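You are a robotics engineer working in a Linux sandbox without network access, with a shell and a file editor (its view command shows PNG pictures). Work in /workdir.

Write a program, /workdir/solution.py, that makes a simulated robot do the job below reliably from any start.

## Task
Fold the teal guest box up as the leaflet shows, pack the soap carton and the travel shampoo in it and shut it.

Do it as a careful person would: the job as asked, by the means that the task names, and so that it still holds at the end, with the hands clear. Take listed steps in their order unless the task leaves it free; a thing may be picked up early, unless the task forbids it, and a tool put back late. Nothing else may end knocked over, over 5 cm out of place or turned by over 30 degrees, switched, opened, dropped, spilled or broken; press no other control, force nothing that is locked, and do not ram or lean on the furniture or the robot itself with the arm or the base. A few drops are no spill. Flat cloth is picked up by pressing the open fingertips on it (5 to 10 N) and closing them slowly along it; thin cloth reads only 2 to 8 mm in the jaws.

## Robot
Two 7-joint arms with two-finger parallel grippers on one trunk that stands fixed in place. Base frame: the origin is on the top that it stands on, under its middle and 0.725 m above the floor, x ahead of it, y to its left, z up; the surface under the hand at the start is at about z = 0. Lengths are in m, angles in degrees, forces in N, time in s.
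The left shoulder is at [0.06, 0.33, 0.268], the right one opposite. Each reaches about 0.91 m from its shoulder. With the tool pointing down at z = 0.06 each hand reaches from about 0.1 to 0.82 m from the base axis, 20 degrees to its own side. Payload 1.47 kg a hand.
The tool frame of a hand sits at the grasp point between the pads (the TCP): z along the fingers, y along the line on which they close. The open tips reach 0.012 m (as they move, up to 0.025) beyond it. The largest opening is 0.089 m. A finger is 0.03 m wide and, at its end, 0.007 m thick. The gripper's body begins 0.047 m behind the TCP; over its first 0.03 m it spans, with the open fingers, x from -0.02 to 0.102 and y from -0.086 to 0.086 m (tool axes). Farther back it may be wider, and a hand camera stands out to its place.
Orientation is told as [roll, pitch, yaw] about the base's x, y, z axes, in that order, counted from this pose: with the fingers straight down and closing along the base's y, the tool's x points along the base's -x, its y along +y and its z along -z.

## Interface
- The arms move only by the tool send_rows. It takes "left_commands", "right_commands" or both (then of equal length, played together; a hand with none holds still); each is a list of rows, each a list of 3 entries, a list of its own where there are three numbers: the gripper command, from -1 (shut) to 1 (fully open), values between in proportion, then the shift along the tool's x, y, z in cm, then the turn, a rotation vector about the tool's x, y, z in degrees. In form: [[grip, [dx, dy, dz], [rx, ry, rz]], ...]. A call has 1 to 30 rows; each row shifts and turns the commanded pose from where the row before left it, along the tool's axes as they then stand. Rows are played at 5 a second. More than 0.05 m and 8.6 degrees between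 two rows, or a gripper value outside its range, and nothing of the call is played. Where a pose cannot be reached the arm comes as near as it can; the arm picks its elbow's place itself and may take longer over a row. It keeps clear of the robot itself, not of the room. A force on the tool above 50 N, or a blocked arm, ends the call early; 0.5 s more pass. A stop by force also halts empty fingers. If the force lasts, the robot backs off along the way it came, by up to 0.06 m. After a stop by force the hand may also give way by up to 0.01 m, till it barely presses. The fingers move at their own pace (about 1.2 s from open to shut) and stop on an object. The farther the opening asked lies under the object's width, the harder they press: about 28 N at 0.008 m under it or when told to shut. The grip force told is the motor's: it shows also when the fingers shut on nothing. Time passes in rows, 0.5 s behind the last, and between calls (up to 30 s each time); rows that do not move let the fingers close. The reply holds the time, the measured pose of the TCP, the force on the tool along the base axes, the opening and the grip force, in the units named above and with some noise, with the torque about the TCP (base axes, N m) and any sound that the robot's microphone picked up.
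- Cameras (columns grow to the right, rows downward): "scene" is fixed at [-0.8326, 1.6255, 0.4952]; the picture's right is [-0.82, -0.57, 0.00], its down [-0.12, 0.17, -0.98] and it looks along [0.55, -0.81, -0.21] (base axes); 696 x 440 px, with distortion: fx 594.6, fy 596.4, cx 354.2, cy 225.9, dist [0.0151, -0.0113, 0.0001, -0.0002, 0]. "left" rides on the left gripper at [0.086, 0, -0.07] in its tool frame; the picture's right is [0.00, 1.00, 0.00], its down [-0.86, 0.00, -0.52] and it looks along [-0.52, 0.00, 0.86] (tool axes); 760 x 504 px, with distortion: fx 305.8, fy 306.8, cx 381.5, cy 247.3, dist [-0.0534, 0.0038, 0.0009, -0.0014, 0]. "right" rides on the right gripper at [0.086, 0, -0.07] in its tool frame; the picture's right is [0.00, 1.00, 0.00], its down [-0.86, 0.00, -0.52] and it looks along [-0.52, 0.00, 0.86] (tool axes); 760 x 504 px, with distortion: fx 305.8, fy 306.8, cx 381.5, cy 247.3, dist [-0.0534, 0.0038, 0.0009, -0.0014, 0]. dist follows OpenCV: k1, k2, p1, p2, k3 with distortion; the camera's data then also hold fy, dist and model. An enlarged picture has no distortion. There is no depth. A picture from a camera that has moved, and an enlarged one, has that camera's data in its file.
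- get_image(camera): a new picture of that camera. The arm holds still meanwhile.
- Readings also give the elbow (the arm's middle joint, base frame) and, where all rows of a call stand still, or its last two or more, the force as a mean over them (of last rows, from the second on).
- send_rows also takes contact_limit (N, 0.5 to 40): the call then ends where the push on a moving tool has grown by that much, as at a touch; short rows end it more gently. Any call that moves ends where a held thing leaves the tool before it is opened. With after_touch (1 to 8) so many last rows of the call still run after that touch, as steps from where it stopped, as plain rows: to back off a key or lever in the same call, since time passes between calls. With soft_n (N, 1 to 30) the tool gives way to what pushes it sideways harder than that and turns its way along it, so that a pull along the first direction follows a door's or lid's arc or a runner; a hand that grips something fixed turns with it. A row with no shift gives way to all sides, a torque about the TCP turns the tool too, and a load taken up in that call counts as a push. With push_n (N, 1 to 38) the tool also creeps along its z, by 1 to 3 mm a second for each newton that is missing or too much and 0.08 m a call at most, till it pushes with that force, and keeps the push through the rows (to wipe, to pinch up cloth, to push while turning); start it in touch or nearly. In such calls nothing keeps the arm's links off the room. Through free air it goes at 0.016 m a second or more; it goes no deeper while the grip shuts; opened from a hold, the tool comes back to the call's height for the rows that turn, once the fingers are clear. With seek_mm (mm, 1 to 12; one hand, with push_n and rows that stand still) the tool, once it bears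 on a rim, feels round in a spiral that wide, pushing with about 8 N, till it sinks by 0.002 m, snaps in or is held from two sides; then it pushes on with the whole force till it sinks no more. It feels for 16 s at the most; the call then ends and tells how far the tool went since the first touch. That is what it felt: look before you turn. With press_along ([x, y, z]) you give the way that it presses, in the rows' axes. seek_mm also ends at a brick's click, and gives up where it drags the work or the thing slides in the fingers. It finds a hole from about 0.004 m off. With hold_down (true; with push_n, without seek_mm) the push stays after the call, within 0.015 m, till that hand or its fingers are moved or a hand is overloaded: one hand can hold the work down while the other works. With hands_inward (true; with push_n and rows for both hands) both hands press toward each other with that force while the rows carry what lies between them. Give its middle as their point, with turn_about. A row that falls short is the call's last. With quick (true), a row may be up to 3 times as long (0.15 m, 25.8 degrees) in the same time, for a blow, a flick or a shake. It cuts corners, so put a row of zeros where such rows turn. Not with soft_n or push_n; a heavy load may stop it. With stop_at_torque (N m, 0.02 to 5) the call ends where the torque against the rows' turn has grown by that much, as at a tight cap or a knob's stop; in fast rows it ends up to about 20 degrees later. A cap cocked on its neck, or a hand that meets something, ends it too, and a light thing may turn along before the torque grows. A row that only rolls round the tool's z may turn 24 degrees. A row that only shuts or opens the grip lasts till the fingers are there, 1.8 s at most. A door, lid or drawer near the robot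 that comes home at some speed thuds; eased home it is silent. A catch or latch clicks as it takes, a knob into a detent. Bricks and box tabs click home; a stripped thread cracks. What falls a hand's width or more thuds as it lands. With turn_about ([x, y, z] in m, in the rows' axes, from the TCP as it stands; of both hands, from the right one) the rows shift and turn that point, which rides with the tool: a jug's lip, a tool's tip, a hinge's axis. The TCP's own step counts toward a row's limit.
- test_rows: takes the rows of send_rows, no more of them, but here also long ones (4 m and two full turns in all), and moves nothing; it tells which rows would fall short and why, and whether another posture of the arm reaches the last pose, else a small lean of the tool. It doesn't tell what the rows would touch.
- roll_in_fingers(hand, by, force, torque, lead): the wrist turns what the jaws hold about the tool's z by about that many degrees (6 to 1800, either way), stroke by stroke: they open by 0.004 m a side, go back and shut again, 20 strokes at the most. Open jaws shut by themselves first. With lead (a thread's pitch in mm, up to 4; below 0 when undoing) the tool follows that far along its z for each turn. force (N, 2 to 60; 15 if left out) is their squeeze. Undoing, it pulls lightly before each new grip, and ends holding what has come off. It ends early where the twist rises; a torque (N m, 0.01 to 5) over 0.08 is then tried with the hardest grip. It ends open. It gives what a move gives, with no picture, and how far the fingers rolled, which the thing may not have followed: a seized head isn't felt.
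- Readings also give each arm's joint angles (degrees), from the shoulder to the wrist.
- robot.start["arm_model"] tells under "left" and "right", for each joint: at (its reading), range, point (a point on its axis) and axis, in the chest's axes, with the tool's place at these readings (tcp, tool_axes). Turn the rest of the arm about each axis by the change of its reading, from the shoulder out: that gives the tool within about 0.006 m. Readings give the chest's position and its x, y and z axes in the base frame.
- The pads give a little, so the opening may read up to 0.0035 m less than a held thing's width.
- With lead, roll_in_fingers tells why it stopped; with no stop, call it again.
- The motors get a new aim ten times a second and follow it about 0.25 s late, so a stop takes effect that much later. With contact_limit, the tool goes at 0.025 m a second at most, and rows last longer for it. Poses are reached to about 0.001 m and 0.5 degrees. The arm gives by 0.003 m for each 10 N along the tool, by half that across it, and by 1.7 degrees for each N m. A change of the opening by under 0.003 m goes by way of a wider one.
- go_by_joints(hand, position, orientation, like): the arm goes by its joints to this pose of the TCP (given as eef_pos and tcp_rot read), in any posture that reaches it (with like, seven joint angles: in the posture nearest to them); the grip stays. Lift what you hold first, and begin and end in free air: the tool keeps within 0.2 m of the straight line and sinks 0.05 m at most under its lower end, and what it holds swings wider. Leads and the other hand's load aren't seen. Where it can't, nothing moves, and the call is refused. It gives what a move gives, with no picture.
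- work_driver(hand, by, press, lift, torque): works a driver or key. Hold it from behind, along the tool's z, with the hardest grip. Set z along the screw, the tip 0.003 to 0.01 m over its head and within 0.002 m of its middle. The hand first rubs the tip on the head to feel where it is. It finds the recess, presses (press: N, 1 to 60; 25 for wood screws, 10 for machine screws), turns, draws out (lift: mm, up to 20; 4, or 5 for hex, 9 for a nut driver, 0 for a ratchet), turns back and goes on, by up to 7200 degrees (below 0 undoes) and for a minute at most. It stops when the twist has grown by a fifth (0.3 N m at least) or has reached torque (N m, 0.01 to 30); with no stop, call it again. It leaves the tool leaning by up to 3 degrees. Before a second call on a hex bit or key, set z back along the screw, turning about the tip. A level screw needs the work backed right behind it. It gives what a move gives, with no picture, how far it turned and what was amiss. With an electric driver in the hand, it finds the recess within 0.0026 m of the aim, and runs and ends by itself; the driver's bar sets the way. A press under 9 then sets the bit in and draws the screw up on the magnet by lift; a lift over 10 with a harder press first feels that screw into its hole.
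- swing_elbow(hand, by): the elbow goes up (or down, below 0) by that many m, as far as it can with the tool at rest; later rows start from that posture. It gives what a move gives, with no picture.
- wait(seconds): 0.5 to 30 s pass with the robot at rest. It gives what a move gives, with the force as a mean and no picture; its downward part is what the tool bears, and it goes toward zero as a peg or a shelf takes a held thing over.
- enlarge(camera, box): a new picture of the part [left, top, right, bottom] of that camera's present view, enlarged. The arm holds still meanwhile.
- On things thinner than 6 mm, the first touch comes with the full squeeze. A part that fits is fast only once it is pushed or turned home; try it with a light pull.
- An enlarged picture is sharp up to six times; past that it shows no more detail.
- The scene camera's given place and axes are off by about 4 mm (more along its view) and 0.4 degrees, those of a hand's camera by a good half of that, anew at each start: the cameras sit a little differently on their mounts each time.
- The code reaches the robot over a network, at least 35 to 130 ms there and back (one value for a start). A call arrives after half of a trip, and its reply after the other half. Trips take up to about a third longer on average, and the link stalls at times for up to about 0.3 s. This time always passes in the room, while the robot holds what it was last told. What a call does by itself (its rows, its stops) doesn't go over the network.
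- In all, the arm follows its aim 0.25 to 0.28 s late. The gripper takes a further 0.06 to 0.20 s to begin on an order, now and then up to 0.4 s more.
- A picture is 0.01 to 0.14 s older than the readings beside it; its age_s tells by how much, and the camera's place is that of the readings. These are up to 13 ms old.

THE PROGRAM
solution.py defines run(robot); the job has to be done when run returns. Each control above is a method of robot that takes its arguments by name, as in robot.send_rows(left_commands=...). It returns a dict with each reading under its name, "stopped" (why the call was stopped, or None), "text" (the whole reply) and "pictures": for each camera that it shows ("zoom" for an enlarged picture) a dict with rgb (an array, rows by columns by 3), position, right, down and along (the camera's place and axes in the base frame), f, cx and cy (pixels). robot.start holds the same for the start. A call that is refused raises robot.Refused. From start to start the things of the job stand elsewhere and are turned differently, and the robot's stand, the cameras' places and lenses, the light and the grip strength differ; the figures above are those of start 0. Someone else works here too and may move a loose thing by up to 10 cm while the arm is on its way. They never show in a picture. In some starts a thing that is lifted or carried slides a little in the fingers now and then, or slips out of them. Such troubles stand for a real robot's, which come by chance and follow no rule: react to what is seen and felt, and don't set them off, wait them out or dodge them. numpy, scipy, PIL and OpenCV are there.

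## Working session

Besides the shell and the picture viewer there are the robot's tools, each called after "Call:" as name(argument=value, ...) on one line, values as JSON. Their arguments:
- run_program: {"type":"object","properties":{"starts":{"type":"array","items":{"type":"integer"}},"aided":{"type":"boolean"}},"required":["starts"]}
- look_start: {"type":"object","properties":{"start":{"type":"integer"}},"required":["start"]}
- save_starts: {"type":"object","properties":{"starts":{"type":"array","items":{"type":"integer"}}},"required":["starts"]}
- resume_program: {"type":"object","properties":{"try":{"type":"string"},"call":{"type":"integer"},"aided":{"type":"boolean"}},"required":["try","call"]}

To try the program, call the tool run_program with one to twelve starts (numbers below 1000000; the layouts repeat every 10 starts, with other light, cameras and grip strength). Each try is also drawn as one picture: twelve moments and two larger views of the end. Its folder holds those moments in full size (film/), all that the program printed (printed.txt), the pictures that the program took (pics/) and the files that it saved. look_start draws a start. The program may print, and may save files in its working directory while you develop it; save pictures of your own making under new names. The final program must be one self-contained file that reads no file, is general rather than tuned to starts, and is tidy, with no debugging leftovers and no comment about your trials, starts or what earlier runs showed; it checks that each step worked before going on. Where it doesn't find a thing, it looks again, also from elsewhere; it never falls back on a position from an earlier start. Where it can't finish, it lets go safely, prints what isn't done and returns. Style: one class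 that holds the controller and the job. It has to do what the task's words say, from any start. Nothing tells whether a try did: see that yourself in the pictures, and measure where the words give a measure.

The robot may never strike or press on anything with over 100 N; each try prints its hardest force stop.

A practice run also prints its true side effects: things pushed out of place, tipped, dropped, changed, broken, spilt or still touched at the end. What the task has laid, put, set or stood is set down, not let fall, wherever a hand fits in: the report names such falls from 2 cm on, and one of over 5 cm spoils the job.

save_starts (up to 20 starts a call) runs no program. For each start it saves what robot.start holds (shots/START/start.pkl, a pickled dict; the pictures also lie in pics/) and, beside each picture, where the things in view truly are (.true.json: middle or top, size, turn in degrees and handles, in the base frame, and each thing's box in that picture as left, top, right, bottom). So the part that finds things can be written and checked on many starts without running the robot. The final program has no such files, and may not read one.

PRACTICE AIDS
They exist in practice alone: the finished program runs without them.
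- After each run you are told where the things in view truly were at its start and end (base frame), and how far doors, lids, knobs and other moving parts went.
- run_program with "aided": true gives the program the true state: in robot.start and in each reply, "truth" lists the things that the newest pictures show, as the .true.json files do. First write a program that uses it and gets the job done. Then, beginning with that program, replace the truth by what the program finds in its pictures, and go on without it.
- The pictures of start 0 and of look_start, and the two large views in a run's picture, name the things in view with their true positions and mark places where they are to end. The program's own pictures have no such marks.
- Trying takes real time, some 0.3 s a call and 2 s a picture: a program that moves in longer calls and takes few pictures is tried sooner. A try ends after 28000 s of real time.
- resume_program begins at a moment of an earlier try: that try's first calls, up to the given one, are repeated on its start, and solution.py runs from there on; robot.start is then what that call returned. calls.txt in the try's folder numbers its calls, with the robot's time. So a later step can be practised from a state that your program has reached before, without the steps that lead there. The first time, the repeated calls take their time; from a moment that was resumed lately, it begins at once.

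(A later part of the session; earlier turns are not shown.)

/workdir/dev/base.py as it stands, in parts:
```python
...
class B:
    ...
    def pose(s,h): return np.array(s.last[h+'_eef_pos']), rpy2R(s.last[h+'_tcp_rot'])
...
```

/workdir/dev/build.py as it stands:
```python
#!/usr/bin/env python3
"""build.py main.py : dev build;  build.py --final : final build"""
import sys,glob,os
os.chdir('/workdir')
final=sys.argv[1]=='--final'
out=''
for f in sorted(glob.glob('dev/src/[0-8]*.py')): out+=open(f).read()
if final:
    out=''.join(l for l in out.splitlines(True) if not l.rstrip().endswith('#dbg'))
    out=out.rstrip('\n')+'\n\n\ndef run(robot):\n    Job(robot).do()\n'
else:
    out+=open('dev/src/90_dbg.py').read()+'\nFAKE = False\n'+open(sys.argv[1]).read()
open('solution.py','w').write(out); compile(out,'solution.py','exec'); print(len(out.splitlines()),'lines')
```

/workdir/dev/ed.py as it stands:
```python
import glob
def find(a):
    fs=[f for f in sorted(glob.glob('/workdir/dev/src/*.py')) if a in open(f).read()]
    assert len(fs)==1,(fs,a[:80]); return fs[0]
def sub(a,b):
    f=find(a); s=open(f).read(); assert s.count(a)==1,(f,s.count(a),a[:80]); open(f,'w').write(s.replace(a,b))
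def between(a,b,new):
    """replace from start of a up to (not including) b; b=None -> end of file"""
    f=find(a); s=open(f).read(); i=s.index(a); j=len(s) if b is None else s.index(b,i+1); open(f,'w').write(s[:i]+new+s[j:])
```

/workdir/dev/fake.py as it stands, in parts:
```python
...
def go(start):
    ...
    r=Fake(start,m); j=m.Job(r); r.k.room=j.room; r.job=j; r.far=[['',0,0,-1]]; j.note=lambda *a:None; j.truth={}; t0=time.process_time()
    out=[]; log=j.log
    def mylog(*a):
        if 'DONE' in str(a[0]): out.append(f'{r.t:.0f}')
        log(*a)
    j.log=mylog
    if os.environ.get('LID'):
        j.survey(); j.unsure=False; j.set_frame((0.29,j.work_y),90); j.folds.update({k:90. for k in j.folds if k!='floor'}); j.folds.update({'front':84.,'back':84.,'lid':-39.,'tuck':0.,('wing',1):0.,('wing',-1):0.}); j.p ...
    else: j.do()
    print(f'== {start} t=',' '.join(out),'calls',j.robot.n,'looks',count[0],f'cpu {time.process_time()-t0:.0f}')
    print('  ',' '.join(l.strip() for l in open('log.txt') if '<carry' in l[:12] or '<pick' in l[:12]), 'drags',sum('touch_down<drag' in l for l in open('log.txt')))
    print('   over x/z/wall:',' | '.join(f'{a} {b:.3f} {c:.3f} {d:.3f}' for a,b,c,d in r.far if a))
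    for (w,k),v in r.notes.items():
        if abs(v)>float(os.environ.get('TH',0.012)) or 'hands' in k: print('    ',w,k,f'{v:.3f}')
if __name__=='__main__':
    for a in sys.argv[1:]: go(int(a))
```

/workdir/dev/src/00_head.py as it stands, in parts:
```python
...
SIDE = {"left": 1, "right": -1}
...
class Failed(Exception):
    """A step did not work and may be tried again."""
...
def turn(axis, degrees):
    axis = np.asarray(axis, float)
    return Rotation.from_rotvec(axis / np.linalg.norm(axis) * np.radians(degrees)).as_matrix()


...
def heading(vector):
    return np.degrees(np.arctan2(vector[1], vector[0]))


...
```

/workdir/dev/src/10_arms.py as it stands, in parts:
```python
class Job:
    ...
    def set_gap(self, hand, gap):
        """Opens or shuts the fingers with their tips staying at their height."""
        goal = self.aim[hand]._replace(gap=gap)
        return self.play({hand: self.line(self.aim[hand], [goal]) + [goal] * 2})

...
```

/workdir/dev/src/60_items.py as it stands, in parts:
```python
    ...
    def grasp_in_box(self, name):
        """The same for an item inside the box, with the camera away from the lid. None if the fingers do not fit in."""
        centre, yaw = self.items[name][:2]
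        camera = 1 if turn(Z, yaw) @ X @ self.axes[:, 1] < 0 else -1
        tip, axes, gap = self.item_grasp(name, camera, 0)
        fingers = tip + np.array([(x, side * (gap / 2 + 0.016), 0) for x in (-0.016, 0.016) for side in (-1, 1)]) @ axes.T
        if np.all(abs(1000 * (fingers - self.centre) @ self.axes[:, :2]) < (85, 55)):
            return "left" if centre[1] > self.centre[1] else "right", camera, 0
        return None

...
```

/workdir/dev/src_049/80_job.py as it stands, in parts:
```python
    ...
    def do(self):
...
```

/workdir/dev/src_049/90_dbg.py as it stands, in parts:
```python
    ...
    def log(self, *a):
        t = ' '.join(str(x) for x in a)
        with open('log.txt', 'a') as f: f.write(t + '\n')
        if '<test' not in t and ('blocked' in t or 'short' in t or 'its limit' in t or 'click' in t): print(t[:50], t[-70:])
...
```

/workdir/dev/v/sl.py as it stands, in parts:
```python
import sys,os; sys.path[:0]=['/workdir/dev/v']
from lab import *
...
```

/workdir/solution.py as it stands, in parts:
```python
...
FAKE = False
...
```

```bash
cd /workdir; cat > dev/e_drop.py <<'EOF'
import os, re, sys, traceback
PEEK = set()
class Hooked(Job):
    def bring_over(self, pose, height):
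        name, hand = self.held[:2]
        if not FAKE and sys._getframe(1).f_code.co_name == 'put_in_box' and name not in self.dropped:
            self.dropped.add(name)
            off = self.rng.choice([0, 0, 0, 0.015, 0.025, 0.045] if name == 'soap' else [0, 0, 0.02, 0.04, 0.075])
            yaw = off * self.rng.uniform(-500, 500)
            self.log('   <FORCED DROP', name, hand, off, round(yaw)); print('forced', name, hand, off, round(yaw))
            Job.bring_over(self, pose._replace(tip=pose.tip + SIDE[hand] * Y * off, axes=turn(Z, yaw) @ pose.axes), height)
            gap = self.aim[hand].gap
            self.set_gap(hand, gap + 0.016); self.set_gap(hand, gap)
        Job.bring_over(self, pose, height)
def run(robot):
    j = Hooked(robot); j.dropped = set()
    j.rng = np.random.default_rng(int(robot.start['pictures']['scene']['rgb'].sum()) % 100000)
    try: j.do()
    except Exception as e:
        j.log(traceback.format_exc()); print('CRASH', j.robot.n, repr(e))
EOF
python3 dev/build.py dev/e_drop.py; TH=0.012 python3 dev/fake.py 0 3 | tail -20
cat > /tmp/t_relay.py <<'EOF'
import sys; sys.path.insert(0,'/workdir/dev')
import fake, types, numpy as np, os
src=open('/workdir/dev/fake.py').read().replace("else: j.do()","""else:
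        ob=J.bring_over; done=set()
        def bo(s,pose,height):
            nm=sys._getframe(1).f_code.co_name
            ob(s,pose,height)
            if nm=='put_in_box' and s.held.name not in done:
                name,hand,grasp,camera,_=s.held; done.add(name)
                s.items[name]=s.items[name]._replace(centre=np.r_[pose.tip[:2],0.011]+[0.004,0.01,0],yaw=m.heading(camera*pose.axes[:,0])+12)
                s.held=None; s.fallen.add(name); raise m.Failed('slipped')
        J.bring_over=bo; j.do(); print(j.packed, j.fallen)""")
exec(compile(src.replace("if __name__=='__main__':","if True:"),'fake2','exec'))
EOF
python3 /tmp/t_relay.py 1 4 5 | tail -40
```

```text
2087 lines
   <pick shampoo right 1 0 <carry left -0.011599999999999989 22 <carry left 0.0088 4 <pick soap left -1 0 <pick shampoo right 1 0 drags 1
   over x/z/wall: shampoo r0 0.290 0.061 -0.022 | soap l0 0.300 0.091 -0.039 | shampoo r0 0.305 0.108 -0.022
     travel<fold_flap<raise_a_handle r crowd0 0.023
     travel<fold_flap<raise_a_handle r crowd1 0.017
     lever<fold_flap<raise_a_handle hands -dist -0.012
     fold_flap<raise_a_handle<crease_front_wall hands -dist -0.012
     fold_flap<raise_a_handle<crease_front_wall r crowd1 0.015
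     rise<carry<raise_a_handle r crowd1 0.017
     rise<travel<park r crowd0 0.031
     travel<park<make_room r crowd0 0.033
     sweep_front_ear<crease_front_ears<do hands -dist -0.013
[273 524s] press_rim<press_home<lock_side r p=[ 0. [0. 0. 0.] w=60.0 j=[  8 -15  38 159  17  34 121]  heard: click, click
[296 574s] press_rim<press_home<lock_side l p=[0.2 [0. 0. 0.] w=60.0 j=[ 18  -6  32 152   6  33 135]  heard: click, click
The box is folded, packed and shut.
== 3 t= 21 44 172 245 447 575 626 708 735 calls 375 looks 41 cpu 13
   <pick soap right -1 0 <carry left -0.011300000000000004 21 <carry left 0.0088 4 <pick soap right 1 0 <pick shampoo right 1 0 drags 0
   over x/z/wall: soap r0 0.290 0.062 -0.215 | soap r0 0.289 0.087 -0.267 | shampoo r0 0.307 0.118 -0.153
     lever<fold_flap<raise_a_handle hands -dist -0.013
     fold_flap<raise_a_handle<crease_front_wall hands -dist -0.012
     sweep_front_ear<crease_front_ears<do hands -dist -0.013
== 1 t= 16 40 99 178 396 524 613 701 728 calls 374 looks 37 cpu 13
   <pick soap left -1 0 <carry left 0.0085 5 <pick soap left -1 0 <pick shampoo left 1 0 <pick shampoo right 1 0 drags 1
   over x/z/wall: soap l0 0.286 0.062 -0.095 | soap l0 0.289 0.087 -0.095 | shampoo l0 0.313 0.105 0.050 | shampoo r0 0.292 0.090 -0.352
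     travel<hold_down<pin_for hands -dist -0.015
     fold_flap<raise_a_handle<crease_front_wall hands -dist -0.004
     sweep_front_ear<crease_front_ears<do hands -dist -0.013
     sweep_front_ear<crease_front_ears<do l miss 0.013
     rise<travel<travel l crowd9 0.014
     travel<travel<pinch l crowd9 0.013
     travel<travel<pinch l dip 0.104
[239 453s] press_rim<press_home<lock_side l p=[0.2 [0. 0. 0.] w=60.0 j=[ 17 -14  28 159  12  34 125]  heard: click, click
[267 510s] press_rim<press_home<lock_side r p=[ 0. [0. 0. 0.] w=60.0 j=[ -9 -11  60 152  16  34 127]  heard: click, click
Looking again: slipped.
Looking again: slipped.
The box is folded, packed and shut.
{'soap': np.float64(39.0), 'shampoo': np.float64(-34.0)} set()
== 4 t= 20 39 83 158 376 511 619 706 734 calls 381 looks 36 cpu 13
   <pick shampoo right 1 -52 <carry left 0.007000000000000001 10 <pick soap left -1 -15 <pick soap left 1 0 <pick shampoo right 1 0 <pick shampoo right 1 0 drags 0
   over x/z/wall: shampoo r-52 0.290 0.099 -0.095 | soap l-15 0.290 0.065 -0.157 | soap l0 0.290 0.087 -0.323 | shampoo r0 0.307 0.108 0.030 | shampoo r0 0.292 0.090 -0.352
     sweep_front_ear<crease_front_ears<do hands -dist -0.013
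     let_go<stroke_down<roll_side r crowd0 0.048
     rise<travel<press_rim r crowd0 0.062
     travel<press_rim<press_home r crowd0 0.061
     rise<travel<travel r crowd0 0.115
     travel<travel<travel r crowd0 0.120
     travel<travel<travel r dip 0.122
     rise<hands_off<pack r crowd0 0.024
     travel<survey<pack r crowd0 0.026
[267 512s] press_rim<press_home<lock_side r p=[ 0. [0. 0. 0.] w=60.0 j=[ 17 -14  28 159  12  34 125]  heard: click, click
[289 561s] press_rim<press_home<lock_side l p=[0.2 [0. 0. 0.] w=60.0 j=[-29 -27  81 150  42  43 108]  heard: click, click
Looking again: slipped.
Looking again: slipped.
The box is folded, packed and shut.
{'soap': np.float64(-29.000000000000004), 'shampoo': np.float64(44.00000000000001)} set()
== 5 t= 18 38 162 234 435 562 656 740 768 calls 392 looks 39 cpu 13
   <pick shampoo left -1 -30 <carry left -0.011300000000000004 21 <carry left 0.0088 4 <pick soap right 1 0 <pick soap right 1 0 <pick shampoo left -1 0 drags 0
   over x/z/wall: shampoo l-30 0.280 0.061 -0.069 | soap r0 0.300 0.091 -0.062 | soap r0 0.292 0.090 -0.608 | shampoo l0 0.304 0.108 -0.021
     sweep_front_ear<crease_front_ears<do hands -dist -0.013
     rise<hands_off<pack l crowd0 0.024
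     travel<survey<pack l crowd0 0.026
```

```bash
cd /workdir/dev; python3 - <<'EOF'
from ed import *
sub("(x, side * (gap / 2 + 0.016), 0) for x in (-0.016, 0.016)","(x, side * (gap / 2 + 0.012), 0) for x in (-0.015, 0.015)")
EOF
cd ..; python3 dev/build.py dev/e_drop.py; cp -r dev/src dev/src_050
```

```text
2087 lines
```

Call:
run_program(starts=[700,701,702,703,704,705,706,707,708,709,710,714], aided=true)

```text
start 700: the program ran to its end; ended at 810 s after 442 calls; force stops 1, the hardest at 50 N; side effects: gb soap was dropped, not set down; soap carton was let fall 5 cm into its place; picture: runs/050_start700/film.png
truly, at the start (base frame, m): teal guest box middle [0.079, 0.174, 0.001], turned -95.0 degrees; soap carton middle [0.087, 0.579, 0.012], turned -83.0 degrees; teal guest box inside top [0.083, 0.173, 0.002], turned -95.0 degrees; travel shampoo middle [0.196, -0.111, 0.011], turned 179.0 degrees; teal guest box tuck flap middle [0.335, 0.153, 0.001], turned to -0.0 degrees (shut 90.0, open 0.0); leaflet middle [0.484, 0.3, 0.133], turned -74.0 degrees; teal guest box right lid wing middle [0.246, 0.056, 0.001], turned to 0.0 degrees (shut 90.0, open 0.0); teal guest box lid middle [0.252, 0.16, 0.001], turned to -0.0 degrees (shut 90.0, open 0.0); teal guest box right back ear middle [0.155, 0.053, 0.001], turned to 0.0 degrees (shut 90.0, open 0.0); teal guest box left lid wing middle [0.262, 0.264, 0.001], turned to 0.0 degrees (shut 90.0, open 0.0); teal guest box back wall middle [0.166, 0.167, 0.001], turned to -0.0 degrees (shut 90.0, open 0.0)
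truly, at the end (base frame, m): teal guest box middle [0.269, 0.116, 0.001], turned 175.0 degrees; teal guest box lid middle [0.269, 0.113, 0.057], turned to 94.4 degrees (shut 90.0, open 0.0); teal guest box back wall middle [0.264, 0.057, 0.03], turned to 87.7 degrees (shut 90.0, open 0.0); teal guest box left wall top middle [0.357, 0.109, 0.059], turned to 88.6 degrees (shut 90.0, open 0.0); teal guest box front wall middle [0.274, 0.176, 0.03], turned to 87.6 degrees (shut 90.0, open 0.0); teal guest box left back ear middle [0.354, 0.075, 0.03], turned to 89.5 degrees (shut 90.0, open 0.0); teal guest box tuck flap middle [0.274, 0.171, 0.029], turned to 84.8 degrees (shut 90.0, open 0.0); teal guest box left lid wing middle [0.351, 0.107, 0.035], turned to 90.3 degrees (shut 90.0, open 0.0); teal guest box left inner wall middle [0.355, 0.109, 0.031], turned to 90.7 degrees (shut 90.0, open 0.0); teal guest box left outer wall middle [0.36, 0.109, 0.03], turned to 89.5 degrees (shut 90.0, open 0.0); teal guest box right wall top middle [0.181, 0.124, 0.059], turned to 89.1 degrees (shut 90.0, open 0.0); leaflet middle [0.484, 0.3, 0.133], turned -74.0 degrees; teal guest box right inner wall middle [0.183, 0.124, 0.031], turned to 90.2 degrees (shut 90.0, open 0.0); teal guest box right outer wall middle [0.178, 0.124, 0.03], turned to 89.5 degrees (shut 90.0, open 0.0)
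truly, parts that move: teal guest box tuck flap turns from 90 (shut) to 0 (open) degrees: -0 at the start, -1.3 to 106 on the way, 84.8 at the end; teal guest box right lid wing turns from 90 (shut) to 0 (open) degrees: 0 at the start, 0 to 172 on the way, 90.5 at the end; teal guest box lid turns from 90 (shut) to 0 (open) degrees: -0 at the start, -49.5 to 94.4 on the way, 94.4 at the end; teal guest box right back ear turns from 90 (shut) to 0 (open) degrees: 0 at the start, 0 to 160.5 on the way, 89.5 at the end; teal guest box left lid wing turns from 90 (shut) to 0 (open) degrees: 0 at the start, 0 to 172 on the way, 90.3 at the end; teal guest box back wall turns from 90 (shut) to 0 (open) degrees: -0 at the start, -0.2 to 89.7 on the way, 87.7 at the end; teal guest box right inner wall turns from 90 (shut) to 0 (open) degrees: 0 at the start, 0 to 106.5 on the way, 90.2 at the end; teal guest box right wall top turns from 90 (shut) to 0 (open) degrees: 0 at the start, -3.4 to 96.6 on the way, 89.1 at the end
[60 101s] rise<carry<raise_a_handle l p=[0.162 0.1  2: the arm would meet the other arm; short by 0.03 m and 0.0 degrees)
[196 340s] crease_rim<repeat<crease_rim_till_it_st ] row 22 (right hand): the force on the tool passed its limit at 50 N 
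[284 520s] stroke_down<roll_side<lock_side l p=[0. =6.9 O=[ 2 -2  0] j=[ 36  -5   7 160   1  25  41]  heard: click, click
[301 563s] stroke_down<roll_side<lock_side r p=[ 0 =6.4 O=[-2  2 15] j=[-24   7  71 152 -15  26  62]  heard: click, click
forced soap left 0.0 0
Looking again: the soap has slipped from the fingers.
forced shampoo right 0.02 2
Looking again: the shampoo has slipped from the fingers.
The box is folded, packed and shut.

start 701: the program ran to its end; ended at 825 s after 460 calls; force stops 0; side effects: gb shampoo was dropped, not set down; soap carton was let fall 5 cm into its place; travel shampoo was let fall 8 cm into its place; picture: runs/050_start701/film.png
truly, at the start (base frame, m): teal guest box middle [0.199, 0.208, 0.001], turned 73.0 degrees; soap carton middle [0.16, -0.071, 0.012], turned 161.0 degrees; teal guest box inside top [0.195, 0.209, 0.002], turned 73.0 degrees; travel shampoo middle [0.102, 0.669, 0.011], turned 112.0 degrees; teal guest box left front ear middle [0.246, 0.074, 0.001], turned to -0.0 degrees (shut 90.0, open 0.0); teal guest box front wall middle [0.282, 0.182, 0.001], turned to 0.0 degrees (shut 90.0, open 0.0)
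truly, at the end (base frame, m): teal guest box middle [0.269, 0.113, 0.001], turned 175.0 degrees; teal guest box lid middle [0.269, 0.11, 0.057], turned to 94.1 degrees (shut 90.0, open 0.0); teal guest box back wall middle [0.264, 0.053, 0.03], turned to 87.9 degrees (shut 90.0, open 0.0); teal guest box left wall top middle [0.358, 0.105, 0.059], turned to 89.1 degrees (shut 90.0, open 0.0); teal guest box front wall middle [0.274, 0.173, 0.03], turned to 87.2 degrees (shut 90.0, open 0.0); teal guest box left back ear middle [0.355, 0.072, 0.029], turned to 89.5 degrees (shut 90.0, open 0.0); teal guest box left lid wing middle [0.351, 0.104, 0.035], turned to 91.2 degrees (shut 90.0, open 0.0); teal guest box tuck flap middle [0.274, 0.168, 0.029], turned to 85.1 degrees (shut 90.0, open 0.0); teal guest box left inner wall middle [0.355, 0.105, 0.031], turned to 90.2 degrees (shut 90.0, open 0.0); teal guest box left outer wall middle [0.36, 0.105, 0.03], turned to 89.5 degrees (shut 90.0, open 0.0); teal guest box right wall top middle [0.181, 0.12, 0.059], turned to 88.1 degrees (shut 90.0, open 0.0); teal guest box right inner wall middle [0.184, 0.12, 0.031], turned to 91.2 degrees (shut 90.0, open 0.0); teal guest box right outer wall middle [0.179, 0.121, 0.03], turned to 89.5 degrees (shut 90.0, open 0.0)
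truly, parts that move: teal guest box left front ear turns from 90 (shut) to 0 (open) degrees: -0 at the start, -72.7 to 165.7 on the way, 89.5 at the end; teal guest box front wall turns from 90 (shut) to 0 (open) degrees: 0 at the start, 0 to 162.5 on the way, 87.2 at the end; teal guest box left inner wall turns from 90 (shut) to 0 (open) degrees: 0 at the start, 0 to 104.9 on the way, 90.2 at the end; teal guest box left wall top turns from 90 (shut) to 0 (open) degrees: 0 at the start, -3.5 to 96.5 on the way, 89.1 at the end; teal guest box left outer wall turns from 90 (shut) to 0 (open) degrees: -0 at the start, -0 to 91.3 on the way, 89.5 at the end; teal guest box left back ear turns from 90 (shut) to 0 (open) degrees: 0 at the start, 0 to 160.9 on the way, 89.5 at the end; teal guest box right front ear turns from 90 (shut) to 0 (open) degrees: -0 at the start, -72.7 to 171.4 on the way, 89.5 at the end; teal guest box right outer wall turns from 90 (shut) to 0 (open) degrees: -0 at the start, -0 to 91.3 on the way, 89.5 at the end
[258 469s] stroke_down<roll_side<lock_side l p=[0.  6.3, 19.8] w=6.6 j=[ 31  -5  12 160   1  24  41]  heard: click, click
[278 514s] stroke_down<roll_side<lock_side r p=[ 0 =6.3 O=[-1  2 15] j=[-20   6  67 152 -14  26  62]  heard: click, click
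Looking again: the fingers did not take the soap squarely.
forced soap left 0.0 0
Looking again: the soap has slipped from the fingers.
forced shampoo left 0.04 -18
Looking again: the shampoo has slipped from the fingers.
Looking again: a finger came down on the shampoo.
The box is folded, packed and shut.

start 702: the program ran to its end; ended at 917 s after 550 calls; force stops 0; side effects: gb soap was dropped, not set down; soap carton was let fall 5 cm into its place; picture: runs/050_start702/film.png
truly, at the start (base frame, m): teal guest box middle [0.145, 0.098, 0.001], turned 108.0 degrees; soap carton middle [0.165, -0.169, 0.012], turned -92.0 degrees; teal guest box inside top [0.141, 0.097, 0.002], turned 108.0 degrees; travel shampoo middle [0.163, 0.458, 0.011], turned -7.0 degrees; teal guest box left front ear middle [0.262, 0.016, 0.001], turned to -0.0 degrees (shut 90.0, open 0.0); teal guest box front wall middle [0.227, 0.125, 0.001], turned to 0.0 degrees (shut 90.0, open 0.0); teal guest box left inner wall middle [0.201, -0.075, 0.001], turned to 0.0 degrees (shut 90.0, open 0.0); teal guest box left wall top middle [0.191, -0.046, 0.001], turned to -0.0 degrees (shut 90.0, open 0.0); teal guest box left outer wall middle [0.182, -0.016, 0.001], turned to -0.0 degrees (shut 90.0, open 0.0); teal guest box right front ear middle [0.191, 0.233, 0.001], turned to -0.0 degrees (shut 90.0, open 0.0); teal guest box left back ear middle [0.098, -0.037, 0.001], turned to 0.0 degrees (shut 90.0, open 0.0)
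truly, at the end (base frame, m): teal guest box middle [0.271, 0.116, 0.001], turned 176.0 degrees; teal guest box lid middle [0.271, 0.112, 0.057], turned to 94.4 degrees (shut 90.0, open 0.0); teal guest box back wall middle [0.267, 0.056, 0.03], turned to 87.6 degrees (shut 90.0, open 0.0); teal guest box left wall top middle [0.36, 0.11, 0.059], turned to 88.2 degrees (shut 90.0, open 0.0); teal guest box front wall middle [0.275, 0.175, 0.03], turned to 87.7 degrees (shut 90.0, open 0.0); teal guest box tuck flap middle [0.275, 0.171, 0.029], turned to 84.7 degrees (shut 90.0, open 0.0); teal guest box left back ear middle [0.358, 0.076, 0.03], turned to 89.5 degrees (shut 90.0, open 0.0); teal guest box left lid wing middle [0.353, 0.108, 0.035], turned to 90.3 degrees (shut 90.0, open 0.0); teal guest box left inner wall middle [0.357, 0.11, 0.031], turned to 91.1 degrees (shut 90.0, open 0.0); teal guest box right wall top middle [0.183, 0.122, 0.059], turned to 90.1 degrees (shut 90.0, open 0.0); teal guest box left outer wall middle [0.362, 0.11, 0.03], turned to 89.5 degrees (shut 90.0, open 0.0); teal guest box right inner wall middle [0.186, 0.122, 0.031], turned to 89.2 degrees (shut 90.0, open 0.0); teal guest box right outer wall middle [0.181, 0.122, 0.03], turned to 89.5 degrees (shut 90.0, open 0.0)
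truly, parts that move: teal guest box left front ear turns from 90 (shut) to 0 (open) degrees: -0 at the start, -68 to 169.2 on the way, 89.5 at the end; teal guest box front wall turns from 90 (shut) to 0 (open) degrees: 0 at the start, 0 to 160.5 on the way, 87.7 at the end; teal guest box left inner wall turns from 90 (shut) to 0 (open) degrees: 0 at the start, 0 to 106.4 on the way, 91.1 at the end; teal guest box left wall top turns from 90 (shut) to 0 (open) degrees: -0 at the start, -3.4 to 96.1 on the way, 88.2 at the end; teal guest box left outer wall turns from 90 (shut) to 0 (open) degrees: -0 at the start, -0.1 to 90.7 on the way, 89.5 at the end; teal guest box right front ear turns from 90 (shut) to 0 (open) degrees: -0 at the start, -68 to 169.2 on the way, 89.5 at the end; teal guest box left back ear turns from 90 (shut) to 0 (open) degrees: 0 at the start, 0 to 160.3 on the way, 89.5 at the end; teal guest box left lid wing turns from 90 (shut) to 0 (open) degrees: 0 at the start, 0 to 172 on the way, 90.3 at the end
[279 492s] stroke_down<roll_side<lock_side l p=[0.  7.7, 17.8] w=6.5 j=[ 27  -4  16 160   2  25  42]  heard: click, click
[296 533s] stroke_down<roll_side<lock_side r p=[ 0 ] w=6.3 O=[0 2 3] j=[-24   7  69 152 -16  26  60]  heard: click, click
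Looking again: the fingers did not take the soap squarely.
forced soap right 0.0 0
Looking again: the soap has slipped from the fingers.
Looking again: the soap has slipped from the fingers.
forced shampoo left 0.04 -4
Looking again: the shampoo has slipped from the fingers.
Looking again: the shampoo has slipped from the fingers.
Looking again: a finger came down on the shampoo.
The box is folded, packed and shut.

start 703: the program ran to its end; ended at 880 s after 505 calls; force stops 1, the hardest at 50 N; side effects: gb soap was dropped, not set down; gb shampoo was dropped, not set down; soap carton was let fall 5 cm into its place; travel shampoo was let fall 8 cm into its place; picture: runs/050_start703/film.png
truly, at the start (base frame, m): teal guest box middle [0.128, -0.163, 0.001], turned -92.0 degrees; soap carton middle [0.096, 0.171, 0.012], turned 100.0 degrees; teal guest box inside top [0.132, -0.163, 0.002], turned -92.0 degrees; travel shampoo middle [0.166, -0.51, 0.011], turned -158.0 degrees; leaflet middle [0.517, -0.159, 0.133], turned -93.0 degrees; teal guest box tuck flap middle [0.385, -0.173, 0.001], turned to -0.0 degrees (shut 90.0, open 0.0); teal guest box left lid wing middle [0.307, -0.066, 0.001], turned to 0.0 degrees (shut 90.0, open 0.0); teal guest box lid middle [0.301, -0.17, 0.001], turned to -0.0 degrees (shut 90.0, open 0.0); teal guest box left back ear middle [0.218, -0.052, 0.001], turned to 0.0 degrees (shut 90.0, open 0.0); teal guest box back wall middle [0.215, -0.167, 0.001], turned to -0.0 degrees (shut 90.0, open 0.0); teal guest box right lid wing middle [0.299, -0.274, 0.001], turned to 0.0 degrees (shut 90.0, open 0.0); teal guest box left outer wall middle [0.132, -0.043, 0.001], turned to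 -0.0 degrees (shut 90.0, open 0.0); teal guest box left wall top middle [0.134, -0.012, 0.001], turned to 0.0 degrees (shut 90.0, open 0.0); teal guest box right back ear middle [0.209, -0.281, 0.001], turned to 0.0 degrees (shut 90.0, open 0.0); teal guest box left inner wall middle [0.135, 0.019, 0.001], turned to 0.0 degrees (shut 90.0, open 0.0)
truly, at the end (base frame, m): teal guest box middle [0.266, -0.114, 0.001], turned 4.0 degrees; teal guest box lid middle [0.266, -0.11, 0.057], turned to 94.4 degrees (shut 90.0, open 0.0); teal guest box back wall middle [0.261, -0.054, 0.03], turned to 87.7 degrees (shut 90.0, open 0.0); teal guest box right wall top middle [0.355, -0.107, 0.059], turned to 88.9 degrees (shut 90.0, open 0.0); teal guest box front wall middle [0.271, -0.173, 0.03], turned to 87.6 degrees (shut 90.0, open 0.0); teal guest box tuck flap middle [0.27, -0.169, 0.029], turned to 84.8 degrees (shut 90.0, open 0.0); teal guest box right back ear middle [0.352, -0.073, 0.03], turned to 89.5 degrees (shut 90.0, open 0.0); teal guest box right lid wing middle [0.348, -0.105, 0.035], turned to 90.0 degrees (shut 90.0, open 0.0); teal guest box right inner wall middle [0.352, -0.107, 0.031], turned to 90.4 degrees (shut 90.0, open 0.0); teal guest box right outer wall middle [0.357, -0.107, 0.03], turned to 89.5 degrees (shut 90.0, open 0.0); teal guest box left wall top middle [0.178, -0.121, 0.059], turned to 89.3 degrees (shut 90.0, open 0.0); teal guest box left lid wing middle [0.184, -0.118, 0.035], turned to 90.3 degrees (shut 90.0, open 0.0); teal guest box left inner wall middle [0.18, -0.12, 0.031], turned to 90.0 degrees (shut 90.0, open 0.0); teal guest box left outer wall middle [0.175, -0.121, 0.03], turned to 89.5 degrees (shut 90.0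, open 0.0); leaflet middle [0.517, -0.159, 0.133], turned -93.0 degrees
truly, parts that move: teal guest box tuck flap turns from 90 (shut) to 0 (open) degrees: -0 at the start, -1.3 to 104 on the way, 84.8 at the end; teal guest box left lid wing turns from 90 (shut) to 0 (open) degrees: 0 at the start, 0 to 172 on the way, 90.3 at the end; teal guest box lid turns from 90 (shut) to 0 (open) degrees: -0 at the start, -49.7 to 94.4 on the way, 94.4 at the end; teal guest box left back ear turns from 90 (shut) to 0 (open) degrees: 0 at the start, 0 to 159.6 on the way, 89.5 at the end; teal guest box back wall turns from 90 (shut) to 0 (open) degrees: -0 at the start, -0.3 to 89.5 on the way, 87.7 at the end; teal guest box right lid wing turns from 90 (shut) to 0 (open) degrees: 0 at the start, 0 to 172 on the way, 90 at the end; teal guest box left outer wall turns from 90 (shut) to 0 (open) degrees: -0 at the start, -0 to 91.2 on the way, 89.5 at the end; teal guest box left wall top turns from 90 (shut) to 0 (open) degrees: 0 at the start, -3.5 to 101.1 on the way, 89.3 at the end
[24 33s] travel<pick<move_away r p=[0.114 0.131 0. 4: the arm would meet the other arm; short by 0.011 m and 6.0 degrees)
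Looking again: the right arm did not get where it was sent.
[281 456s] fold_flap<crease_once<step r p=[ 0.3    96] row 5 (left hand): the force on the tool passed its limit at 50 N 
[324 560s] stroke_down<roll_side<lock_side r p=[ 0 -5.4, 18.4] w=6.2 j=[ 34  -3  10 158   0  24  40]  heard: click, click
[341 603s] stroke_down<roll_side<lock_side l p=[0. =6.6 O=[ 0 -1 15] j=[-20   4  67 154 -10  25  54]  heard: click, click
forced soap right 0.0 0
Looking again: the soap has slipped from the fingers.
forced shampoo right 0.0 0
Looking again: the shampoo has slipped from the fingers.
Looking again: a finger came down on the shampoo.
The box is folded, packed and shut.

start 704: the program ran to its end; ended at 803 s after 476 calls; force stops 0; side effects: gb soap was dropped, not set down; soap carton was let fall 5 cm into its place; picture: runs/050_start704/film.png
truly, at the start (base frame, m): teal guest box middle [0.18, 0.03, 0.001], turned 27.0 degrees; soap carton middle [0.208, 0.438, 0.012], turned -126.0 degrees; teal guest box inside top [0.178, 0.033, 0.002], turned 27.0 degrees; travel shampoo middle [0.084, -0.207, 0.011], turned 169.0 degrees; teal guest box right front ear middle [0.32, 0.004, 0.001], turned to -0.0 degrees (shut 90.0, open 0.0); teal guest box right inner wall middle [0.342, 0.111, 0.001], turned to 0.0 degrees (shut 90.0, open 0.0); leaflet middle [0.454, 0.299, 0.133], turned -80.0 degrees; teal guest box right wall top middle [0.315, 0.098, 0.001], turned to 0.0 degrees (shut 90.0, open 0.0); teal guest box right outer wall middle [0.287, 0.084, 0.001], turned to -0.0 degrees (shut 90.0, open 0.0); teal guest box front wall middle [0.219, -0.048, 0.001], turned to 0.0 degrees (shut 90.0, open 0.0); teal guest box right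 back ear middle [0.243, 0.158, 0.001], turned to 0.0 degrees (shut 90.0, open 0.0)
truly, at the end (base frame, m): teal guest box middle [0.269, 0.116, 0.001], turned 176.0 degrees; teal guest box lid middle [0.269, 0.112, 0.057], turned to 94.5 degrees (shut 90.0, open 0.0); teal guest box back wall middle [0.266, 0.056, 0.03], turned to 87.6 degrees (shut 90.0, open 0.0); teal guest box left wall top middle [0.358, 0.11, 0.059], turned to 87.9 degrees (shut 90.0, open 0.0); leaflet middle [0.454, 0.299, 0.133], turned -80.0 degrees; teal guest box front wall middle [0.273, 0.175, 0.03], turned to 87.7 degrees (shut 90.0, open 0.0); teal guest box tuck flap middle [0.273, 0.171, 0.029], turned to 84.7 degrees (shut 90.0, open 0.0); teal guest box left back ear middle [0.356, 0.076, 0.03], turned to 89.5 degrees (shut 90.0, open 0.0); teal guest box left lid wing middle [0.351, 0.108, 0.035], turned to 90.6 degrees (shut 90.0, open 0.0); teal guest box left inner wall middle [0.355, 0.11, 0.031], turned to 91.4 degrees (shut 90.0, open 0.0); teal guest box right wall top middle [0.181, 0.121, 0.059], turned to 87.6 degrees (shut 90.0, open 0.0); teal guest box left outer wall middle [0.36, 0.11, 0.03], turned to 89.5 degrees (shut 90.0, open 0.0); teal guest box right lid wing middle [0.187, 0.119, 0.035], turned to 90.3 degrees (shut 90.0, open 0.0); teal guest box right inner wall middle [0.184, 0.121, 0.031], turned to 91.7 degrees (shut 90.0, open 0.0); teal guest box right outer wall middle [0.179, 0.122, 0.03], turned to 89.5 degrees (shut 90.0, open 0.0)
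truly, parts that move: teal guest box right front ear turns from 90 (shut) to 0 (open) degrees: -0 at the start, -13 to 168.2 on the way, 89.5 at the end; teal guest box right inner wall turns from 90 (shut) to 0 (open) degrees: 0 at the start, 0 to 116 on the way, 91.7 at the end; teal guest box right wall top turns from 90 (shut) to 0 (open) degrees: 0 at the start, -3.4 to 97.1 on the way, 87.6 at the end; teal guest box right outer wall turns from 90 (shut) to 0 (open) degrees: -0 at the start, -0 to 91.6 on the way, 89.5 at the end; teal guest box front wall turns from 90 (shut) to 0 (open) degrees: 0 at the start, -0.1 to 155.8 on the way, 87.7 at the end; teal guest box right back ear turns from 90 (shut) to 0 (open) degrees: 0 at the start, 0 to 161.8 on the way, 89.5 at the end; teal guest box left front ear turns from 90 (shut) to 0 (open) degrees: -0 at the start, -26.4 to 170.8 on the way, 89.5 at the end; teal guest box left outer wall turns from 90 (shut) to 0 (open) degrees: -0 at the start, -0.1 to 90.5 on the way, 89.5 at the end
Looking again: the right arm did not get where it was sent.
[281 488s] press_rim<press_home<lock_side l p=[0.2 4.6, 16.5] w=61.7 j=[ 15 -14  30 158  13  36 122]  heard: click, click
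[292 518s] stroke_down<roll_side<lock_side r p=[ 0 =6.2 O=[-2  1 15] j=[-24   6  71 153 -15  26  62]  heard: click, click
forced soap left 0.0 0
Looking again: the soap has slipped from the fingers.
forced shampoo right 0.075 -26
Looking again: the shampoo has slipped from the fingers.
The box is folded, packed and shut.

start 705: the program ran to its end; ended at 909 s after 541 calls; force stops 0; side effects: gb soap was dropped, not set down; gb shampoo was dropped, not set down; soap carton was let fall 8 cm into its place; travel shampoo was let fall 8 cm into its place; picture: runs/050_start705/film.png
truly, at the start (base frame, m): teal guest box middle [0.153, -0.119, 0.001], turned -97.0 degrees; soap carton middle [0.199, -0.556, 0.012], turned -81.0 degrees; teal guest box inside top [0.157, -0.12, 0.002], turned -97.0 degrees; teal guest box tuck flap middle [0.408, -0.153, 0.001], turned to -0.0 degrees (shut 90.0, open 0.0); teal guest box right lid wing middle [0.314, -0.246, 0.001], turned to 0.0 degrees (shut 90.0, open 0.0); teal guest box left lid wing middle [0.341, -0.039, 0.001], turned to 0.0 degrees (shut 90.0, open 0.0); teal guest box lid middle [0.325, -0.142, 0.001], turned to -0.0 degrees (shut 90.0, open 0.0); teal guest box right back ear middle [0.223, -0.244, 0.001], turned to 0.0 degrees (shut 90.0, open 0.0); teal guest box right inner wall middle [0.129, -0.3, 0.001], turned to 0.0 degrees (shut 90.0, open 0.0); teal guest box left back ear middle [0.253, -0.017, 0.001], turned to 0.0 degrees (shut 90.0, open 0.0); teal guest box right wall top middle [0.133, -0.269, 0.001], turned to -0.0 degrees (shut 90.0, open 0.0); teal guest box back wall middle [0.24, -0.131, 0.001], turned to -0.0 degrees (shut 90.0, open 0.0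); teal guest box right outer wall middle [0.137, -0.238, 0.001], turned to -0.0 degrees (shut 90.0, open 0.0); teal guest box left inner wall middle [0.176, 0.061, 0.001], turned to 0.0 degrees (shut 90.0, open 0.0); teal guest box right front ear middle [0.053, -0.221, 0.001], turned to -0.0 degrees (shut 90.0, open 0.0)
truly, at the end (base frame, m): teal guest box middle [0.268, -0.118, 0.001], turned 4.0 degrees; teal guest box lid middle [0.268, -0.115, 0.057], turned to 94.0 degrees (shut 90.0, open 0.0); teal guest box back wall middle [0.265, -0.058, 0.03], turned to 88.0 degrees (shut 90.0, open 0.0); teal guest box right wall top middle [0.357, -0.112, 0.059], turned to 87.0 degrees (shut 90.0, open 0.0); teal guest box front wall middle [0.272, -0.177, 0.03], turned to 87.7 degrees (shut 90.0, open 0.0); teal guest box right back ear middle [0.355, -0.079, 0.029], turned to 89.5 degrees (shut 90.0, open 0.0); teal guest box tuck flap middle [0.272, -0.173, 0.029], turned to 85.2 degrees (shut 90.0, open 0.0); teal guest box right lid wing middle [0.35, -0.111, 0.035], turned to 91.2 degrees (shut 90.0, open 0.0); teal guest box right inner wall middle [0.354, -0.112, 0.031], turned to 92.3 degrees (shut 90.0, open 0.0); teal guest box right outer wall middle [0.359, -0.112, 0.03], turned to 89.5 degrees (shut 90.0, open 0.0); teal guest box left wall top middle [0.18, -0.124, 0.059], turned to 87.9 degrees (shut 90.0, open 0.0); teal guest box left inner wall middle [0.183, -0.123, 0.031], turned to 91.4 degrees (shut 90.0, open 0.0); teal guest box left outer wall middle [0.178, -0.124, 0.03], turned to 89.5 degrees (shut 90.0, open 0.0)
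truly, parts that move: teal guest box tuck flap turns from 90 (shut) to 0 (open) degrees: -0 at the start, -3.3 to 104.2 on the way, 85.2 at the end; teal guest box right lid wing turns from 90 (shut) to 0 (open) degrees: 0 at the start, 0 to 172 on the way, 91.2 at the end; teal guest box left lid wing turns from 90 (shut) to 0 (open) degrees: 0 at the start, 0 to 172 on the way, 91.6 at the end; teal guest box lid turns from 90 (shut) to 0 (open) degrees: -0 at the start, -48.3 to 94 on the way, 94 at the end; teal guest box right back ear turns from 90 (shut) to 0 (open) degrees: 0 at the start, 0 to 160.7 on the way, 89.5 at the end; teal guest box right inner wall turns from 90 (shut) to 0 (open) degrees: 0 at the start, 0 to 105.2 on the way, 92.3 at the end; teal guest box left back ear turns from 90 (shut) to 0 (open) degrees: 0 at the start, 0 to 160.7 on the way, 89.5 at the end; teal guest box right wall top turns from 90 (shut) to 0 (open) degrees: -0 at the start, -3.8 to 95.3 on the way, 87 at the end
Looking again: the box does not look as it should.
[327 560s] stroke_down<roll_side<lock_side r p=[ 0 ] w=6.7 O=[1 1 3] j=[ 29  -4  14 160   1  24  42]  heard: click, click
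[346 601s] stroke_down<roll_side<lock_side l p=[0. =6.4 O=[ 1 -2  3] j=[-19   8  66 151 -17  26  60]  heard: click, click
Looking again: a finger came down on the soap.
forced soap right 0.0 0
Looking again: the soap has slipped from the fingers.
forced shampoo left 0.0 0
Looking again: the shampoo has slipped from the fingers.
Looking again: a finger came down on the shampoo.
The box is folded, packed and shut.

start 706: the program ran to its end; ended at 772 s after 442 calls; force stops 0; side effects: gb shampoo was dropped, not set down; travel shampoo was let fall 5 cm into its place; picture: runs/050_start706/film.png
truly, at the start (base frame, m): teal guest box middle [0.191, -0.068, 0.001], turned 137.0 degrees; soap carton middle [0.174, 0.212, 0.012], turned 38.0 degrees; teal guest box inside top [0.188, -0.071, 0.002], turned 137.0 degrees; travel shampoo middle [0.064, -0.527, 0.011], turned 125.0 degrees; leaflet middle [0.515, -0.14, 0.133], turned -94.0 degrees; teal guest box left front ear middle [0.333, -0.082, 0.001], turned to -0.0 degrees (shut 90.0, open 0.0); teal guest box front wall middle [0.25, -0.004, 0.001], turned to 0.0 degrees (shut 90.0, open 0.0); teal guest box left outer wall middle [0.279, -0.15, 0.001], turned to -0.0 degrees (shut 90.0, open 0.0); teal guest box left wall top middle [0.302, -0.171, 0.001], turned to 0.0 degrees (shut 90.0, open 0.0); teal guest box left inner wall middle [0.325, -0.192, 0.001], turned to 0.0 degrees (shut 90.0, open 0.0); teal guest box left back ear middle [0.216, -0.209, 0.001], turned to 0.0 degrees (shut 90.0, open 0.0); teal guest box right front ear middle [0.165, 0.072, 0.001], turned to -0.0 degrees (shut 90.0, open 0.0); teal guest box back wall middle [0.131, -0.133, 0.001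], turned to -0.0 degrees (shut 90.0, open 0.0); teal guest box right outer wall middle [0.102, 0.013, 0.001], turned to -0.0 degrees (shut 90.0, open 0.0)
truly, at the end (base frame, m): teal guest box middle [0.27, -0.116, 0.001], turned 6.0 degrees; soap carton middle [0.325, -0.094, 0.014], turned 96.0 degrees; teal guest box lid middle [0.269, -0.11, 0.076], turned to 75.2 degrees (shut 90.0, open 0.0); teal guest box tuck flap middle [0.275, -0.169, 0.067], turned to 96.9 degrees (shut 90.0, open 0.0); teal guest box back wall middle [0.264, -0.057, 0.03], turned to 87.9 degrees (shut 90.0, open 0.0); teal guest box right wall top middle [0.358, -0.107, 0.059], turned to 87.9 degrees (shut 90.0, open 0.0); teal guest box right lid wing middle [0.352, -0.111, 0.055], turned to 90.9 degrees (shut 90.0, open 0.0); teal guest box front wall middle [0.276, -0.176, 0.03], turned to 87.5 degrees (shut 90.0, open 0.0); teal guest box right back ear middle [0.355, -0.074, 0.029], turned to 89.5 degrees (shut 90.0, open 0.0); teal guest box right inner wall middle [0.355, -0.108, 0.031], turned to 91.4 degrees (shut 90.0, open 0.0); teal guest box right outer wall middle [0.36, -0.107, 0.03], turned to 89.5 degrees (shut 90.0, open 0.0); teal guest box left lid wing middle [0.188, -0.127, 0.055], turned to 90.4 degrees (shut 90.0, open 0.0); teal guest box left wall top middle [0.182, -0.125, 0.059], turned to 88.1 degrees (shut 90.0, open 0.0); teal guest box left inner wall middle [0.184, -0.124, 0.031], turned to 91.2 degrees (shut 90.0, open 0.0); teal guest box left outer wall middle [0.179, -0.125, 0.03], turned to 89.5 degrees (shut 90.0, open 0.0); leaflet middle [0.515, -0.14, 0.133], turned -94.0 degrees
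truly, parts that move: teal guest box left front ear turns from 90 (shut) to 0 (open) degrees: -0 at the start, -72.7 to 166.8 on the way, 89.5 at the end; teal guest box front wall turns from 90 (shut) to 0 (open) degrees: 0 at the start, 0 to 163.2 on the way, 87.5 at the end; teal guest box left outer wall turns from 90 (shut) to 0 (open) degrees: -0 at the start, -0.1 to 90.6 on the way, 89.5 at the end; teal guest box left wall top turns from 90 (shut) to 0 (open) degrees: 0 at the start, -3.5 to 97.3 on the way, 88.1 at the end; teal guest box left inner wall turns from 90 (shut) to 0 (open) degrees: 0 at the start, 0 to 105.4 on the way, 91.2 at the end; teal guest box left back ear turns from 90 (shut) to 0 (open) degrees: 0 at the start, 0 to 162.2 on the way, 89.5 at the end; teal guest box right front ear turns from 90 (shut) to 0 (open) degrees: -0 at the start, -70.1 to 170.3 on the way, 89.5 at the end; teal guest box back wall turns from 90 (shut) to 0 (open) degrees: -0 at the start, -0.1 to 89.2 on the way, 87.9 at the end
[257 463s] stroke_down<roll_side<lock_side r p=[ 0 =6.8 O=[ 2 -1  0] j=[ 29  -4  15 160   2  24  40]  heard: click, click
[274 503s] stroke_down<roll_side<lock_side l p=[0. =6.3 O=[ 0 -2  3] j=[-20   7  68 152 -16  26  58]  heard: click, click
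forced soap left 0.025 -12
Looking again: the soap has slipped from the fingers.
forced shampoo right 0.0 0
Looking again: the shampoo has slipped from the fingers.
The box is folded, packed and shut.

start 707: the program ran to its end; ended at 752 s after 433 calls; force stops 0; side effects: gb soap was dropped, not set down; gb shampoo was dropped, not set down; soap carton was let fall 5 cm into its place; travel shampoo was let fall 6 cm into its place; picture: runs/050_start707/film.png
truly, at the start (base frame, m): teal guest box middle [0.161, -0.031, 0.001], turned 97.0 degrees; soap carton middle [0.205, -0.25, 0.014], turned 101.0 degrees; teal guest box inside top [0.157, -0.031, 0.002], turned 97.0 degrees; travel shampoo middle [0.242, 0.413, 0.011], turned 156.0 degrees; teal guest box left front ear middle [0.26, -0.134, 0.001], turned to -0.0 degrees (shut 90.0, open 0.0); teal guest box front wall middle [0.248, -0.021, 0.001], turned to 0.0 degrees (shut 90.0, open 0.0); teal guest box right front ear middle [0.233, 0.093, 0.001], turned to -0.0 degrees (shut 90.0, open 0.0); teal guest box left outer wall middle [0.175, -0.15, 0.001], turned to 0.0 degrees (shut 90.0, open 0.0); teal guest box left wall top middle [0.179, -0.181, 0.001], turned to -0.0 degrees (shut 90.0, open 0.0); teal guest box left inner wall middle [0.182, -0.212, 0.001], turned to -0.0 degrees (shut 90.0, open 0.0); teal guest box right wall top middle [0.144, 0.12, 0.001], turned to -0.0 degrees (shut 90.0, open 0.0); teal guest box right inner wall middle [0.14, 0.15, 0.001], turned to -0.0 degrees (shut 90.0, open 0.0); teal guest box right outer wall middle [0.147, 0.088, 0.001], turned to -0.0 degrees (shut 90.0, open 0.0); teal guest box left back ear middle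 [0.089, -0.154, 0.001], turned to -0.0 degrees (shut 90.0, open 0.0); teal guest box back wall middle [0.074, -0.041, 0.001], turned to -0.0 degrees (shut 90.0, open 0.0); teal guest box right back ear middle [0.063, 0.073, 0.001], turned to -0.0 degrees (shut 90.0, open 0.0)
truly, at the end (base frame, m): teal guest box middle [0.27, 0.114, 0.001], turned 176.0 degrees; teal guest box lid middle [0.269, 0.107, 0.057], turned to 97.8 degrees (shut 90.0, open 0.0); teal guest box back wall middle [0.265, 0.053, 0.03], turned to 84.3 degrees (shut 90.0, open 0.0); teal guest box left wall top middle [0.358, 0.107, 0.059], turned to 88.8 degrees (shut 90.0, open 0.0); teal guest box front wall middle [0.274, 0.174, 0.03], turned to 87.5 degrees (shut 90.0, open 0.0); teal guest box left back ear middle [0.355, 0.072, 0.031], turned to 89.5 degrees (shut 90.0, open 0.0); teal guest box tuck flap middle [0.274, 0.167, 0.029], turned to 81.1 degrees (shut 90.0, open 0.0); teal guest box left lid wing middle [0.351, 0.102, 0.035], turned to 90.4 degrees (shut 90.0, open 0.0); teal guest box left inner wall middle [0.355, 0.107, 0.031], turned to 90.4 degrees (shut 90.0, open 0.0); teal guest box right wall top middle [0.181, 0.121, 0.059], turned to 89.1 degrees (shut 90.0, open 0.0); teal guest box left outer wall middle [0.361, 0.107, 0.03], turned to 89.5 degrees (shut 90.0, open 0.0); teal guest box right back ear middle [0.179, 0.086, 0.031], turned to 89.5 degrees (shut 90.0, open 0.0); teal guest box right inner wall middle [0.184, 0.121, 0.031], turned to 90.2 degrees (shut 90.0, open 0.0); teal guest box right outer wall middle [0.179, 0.121, 0.03], turned to 89.5 degrees (shut 90.0, open 0.0)
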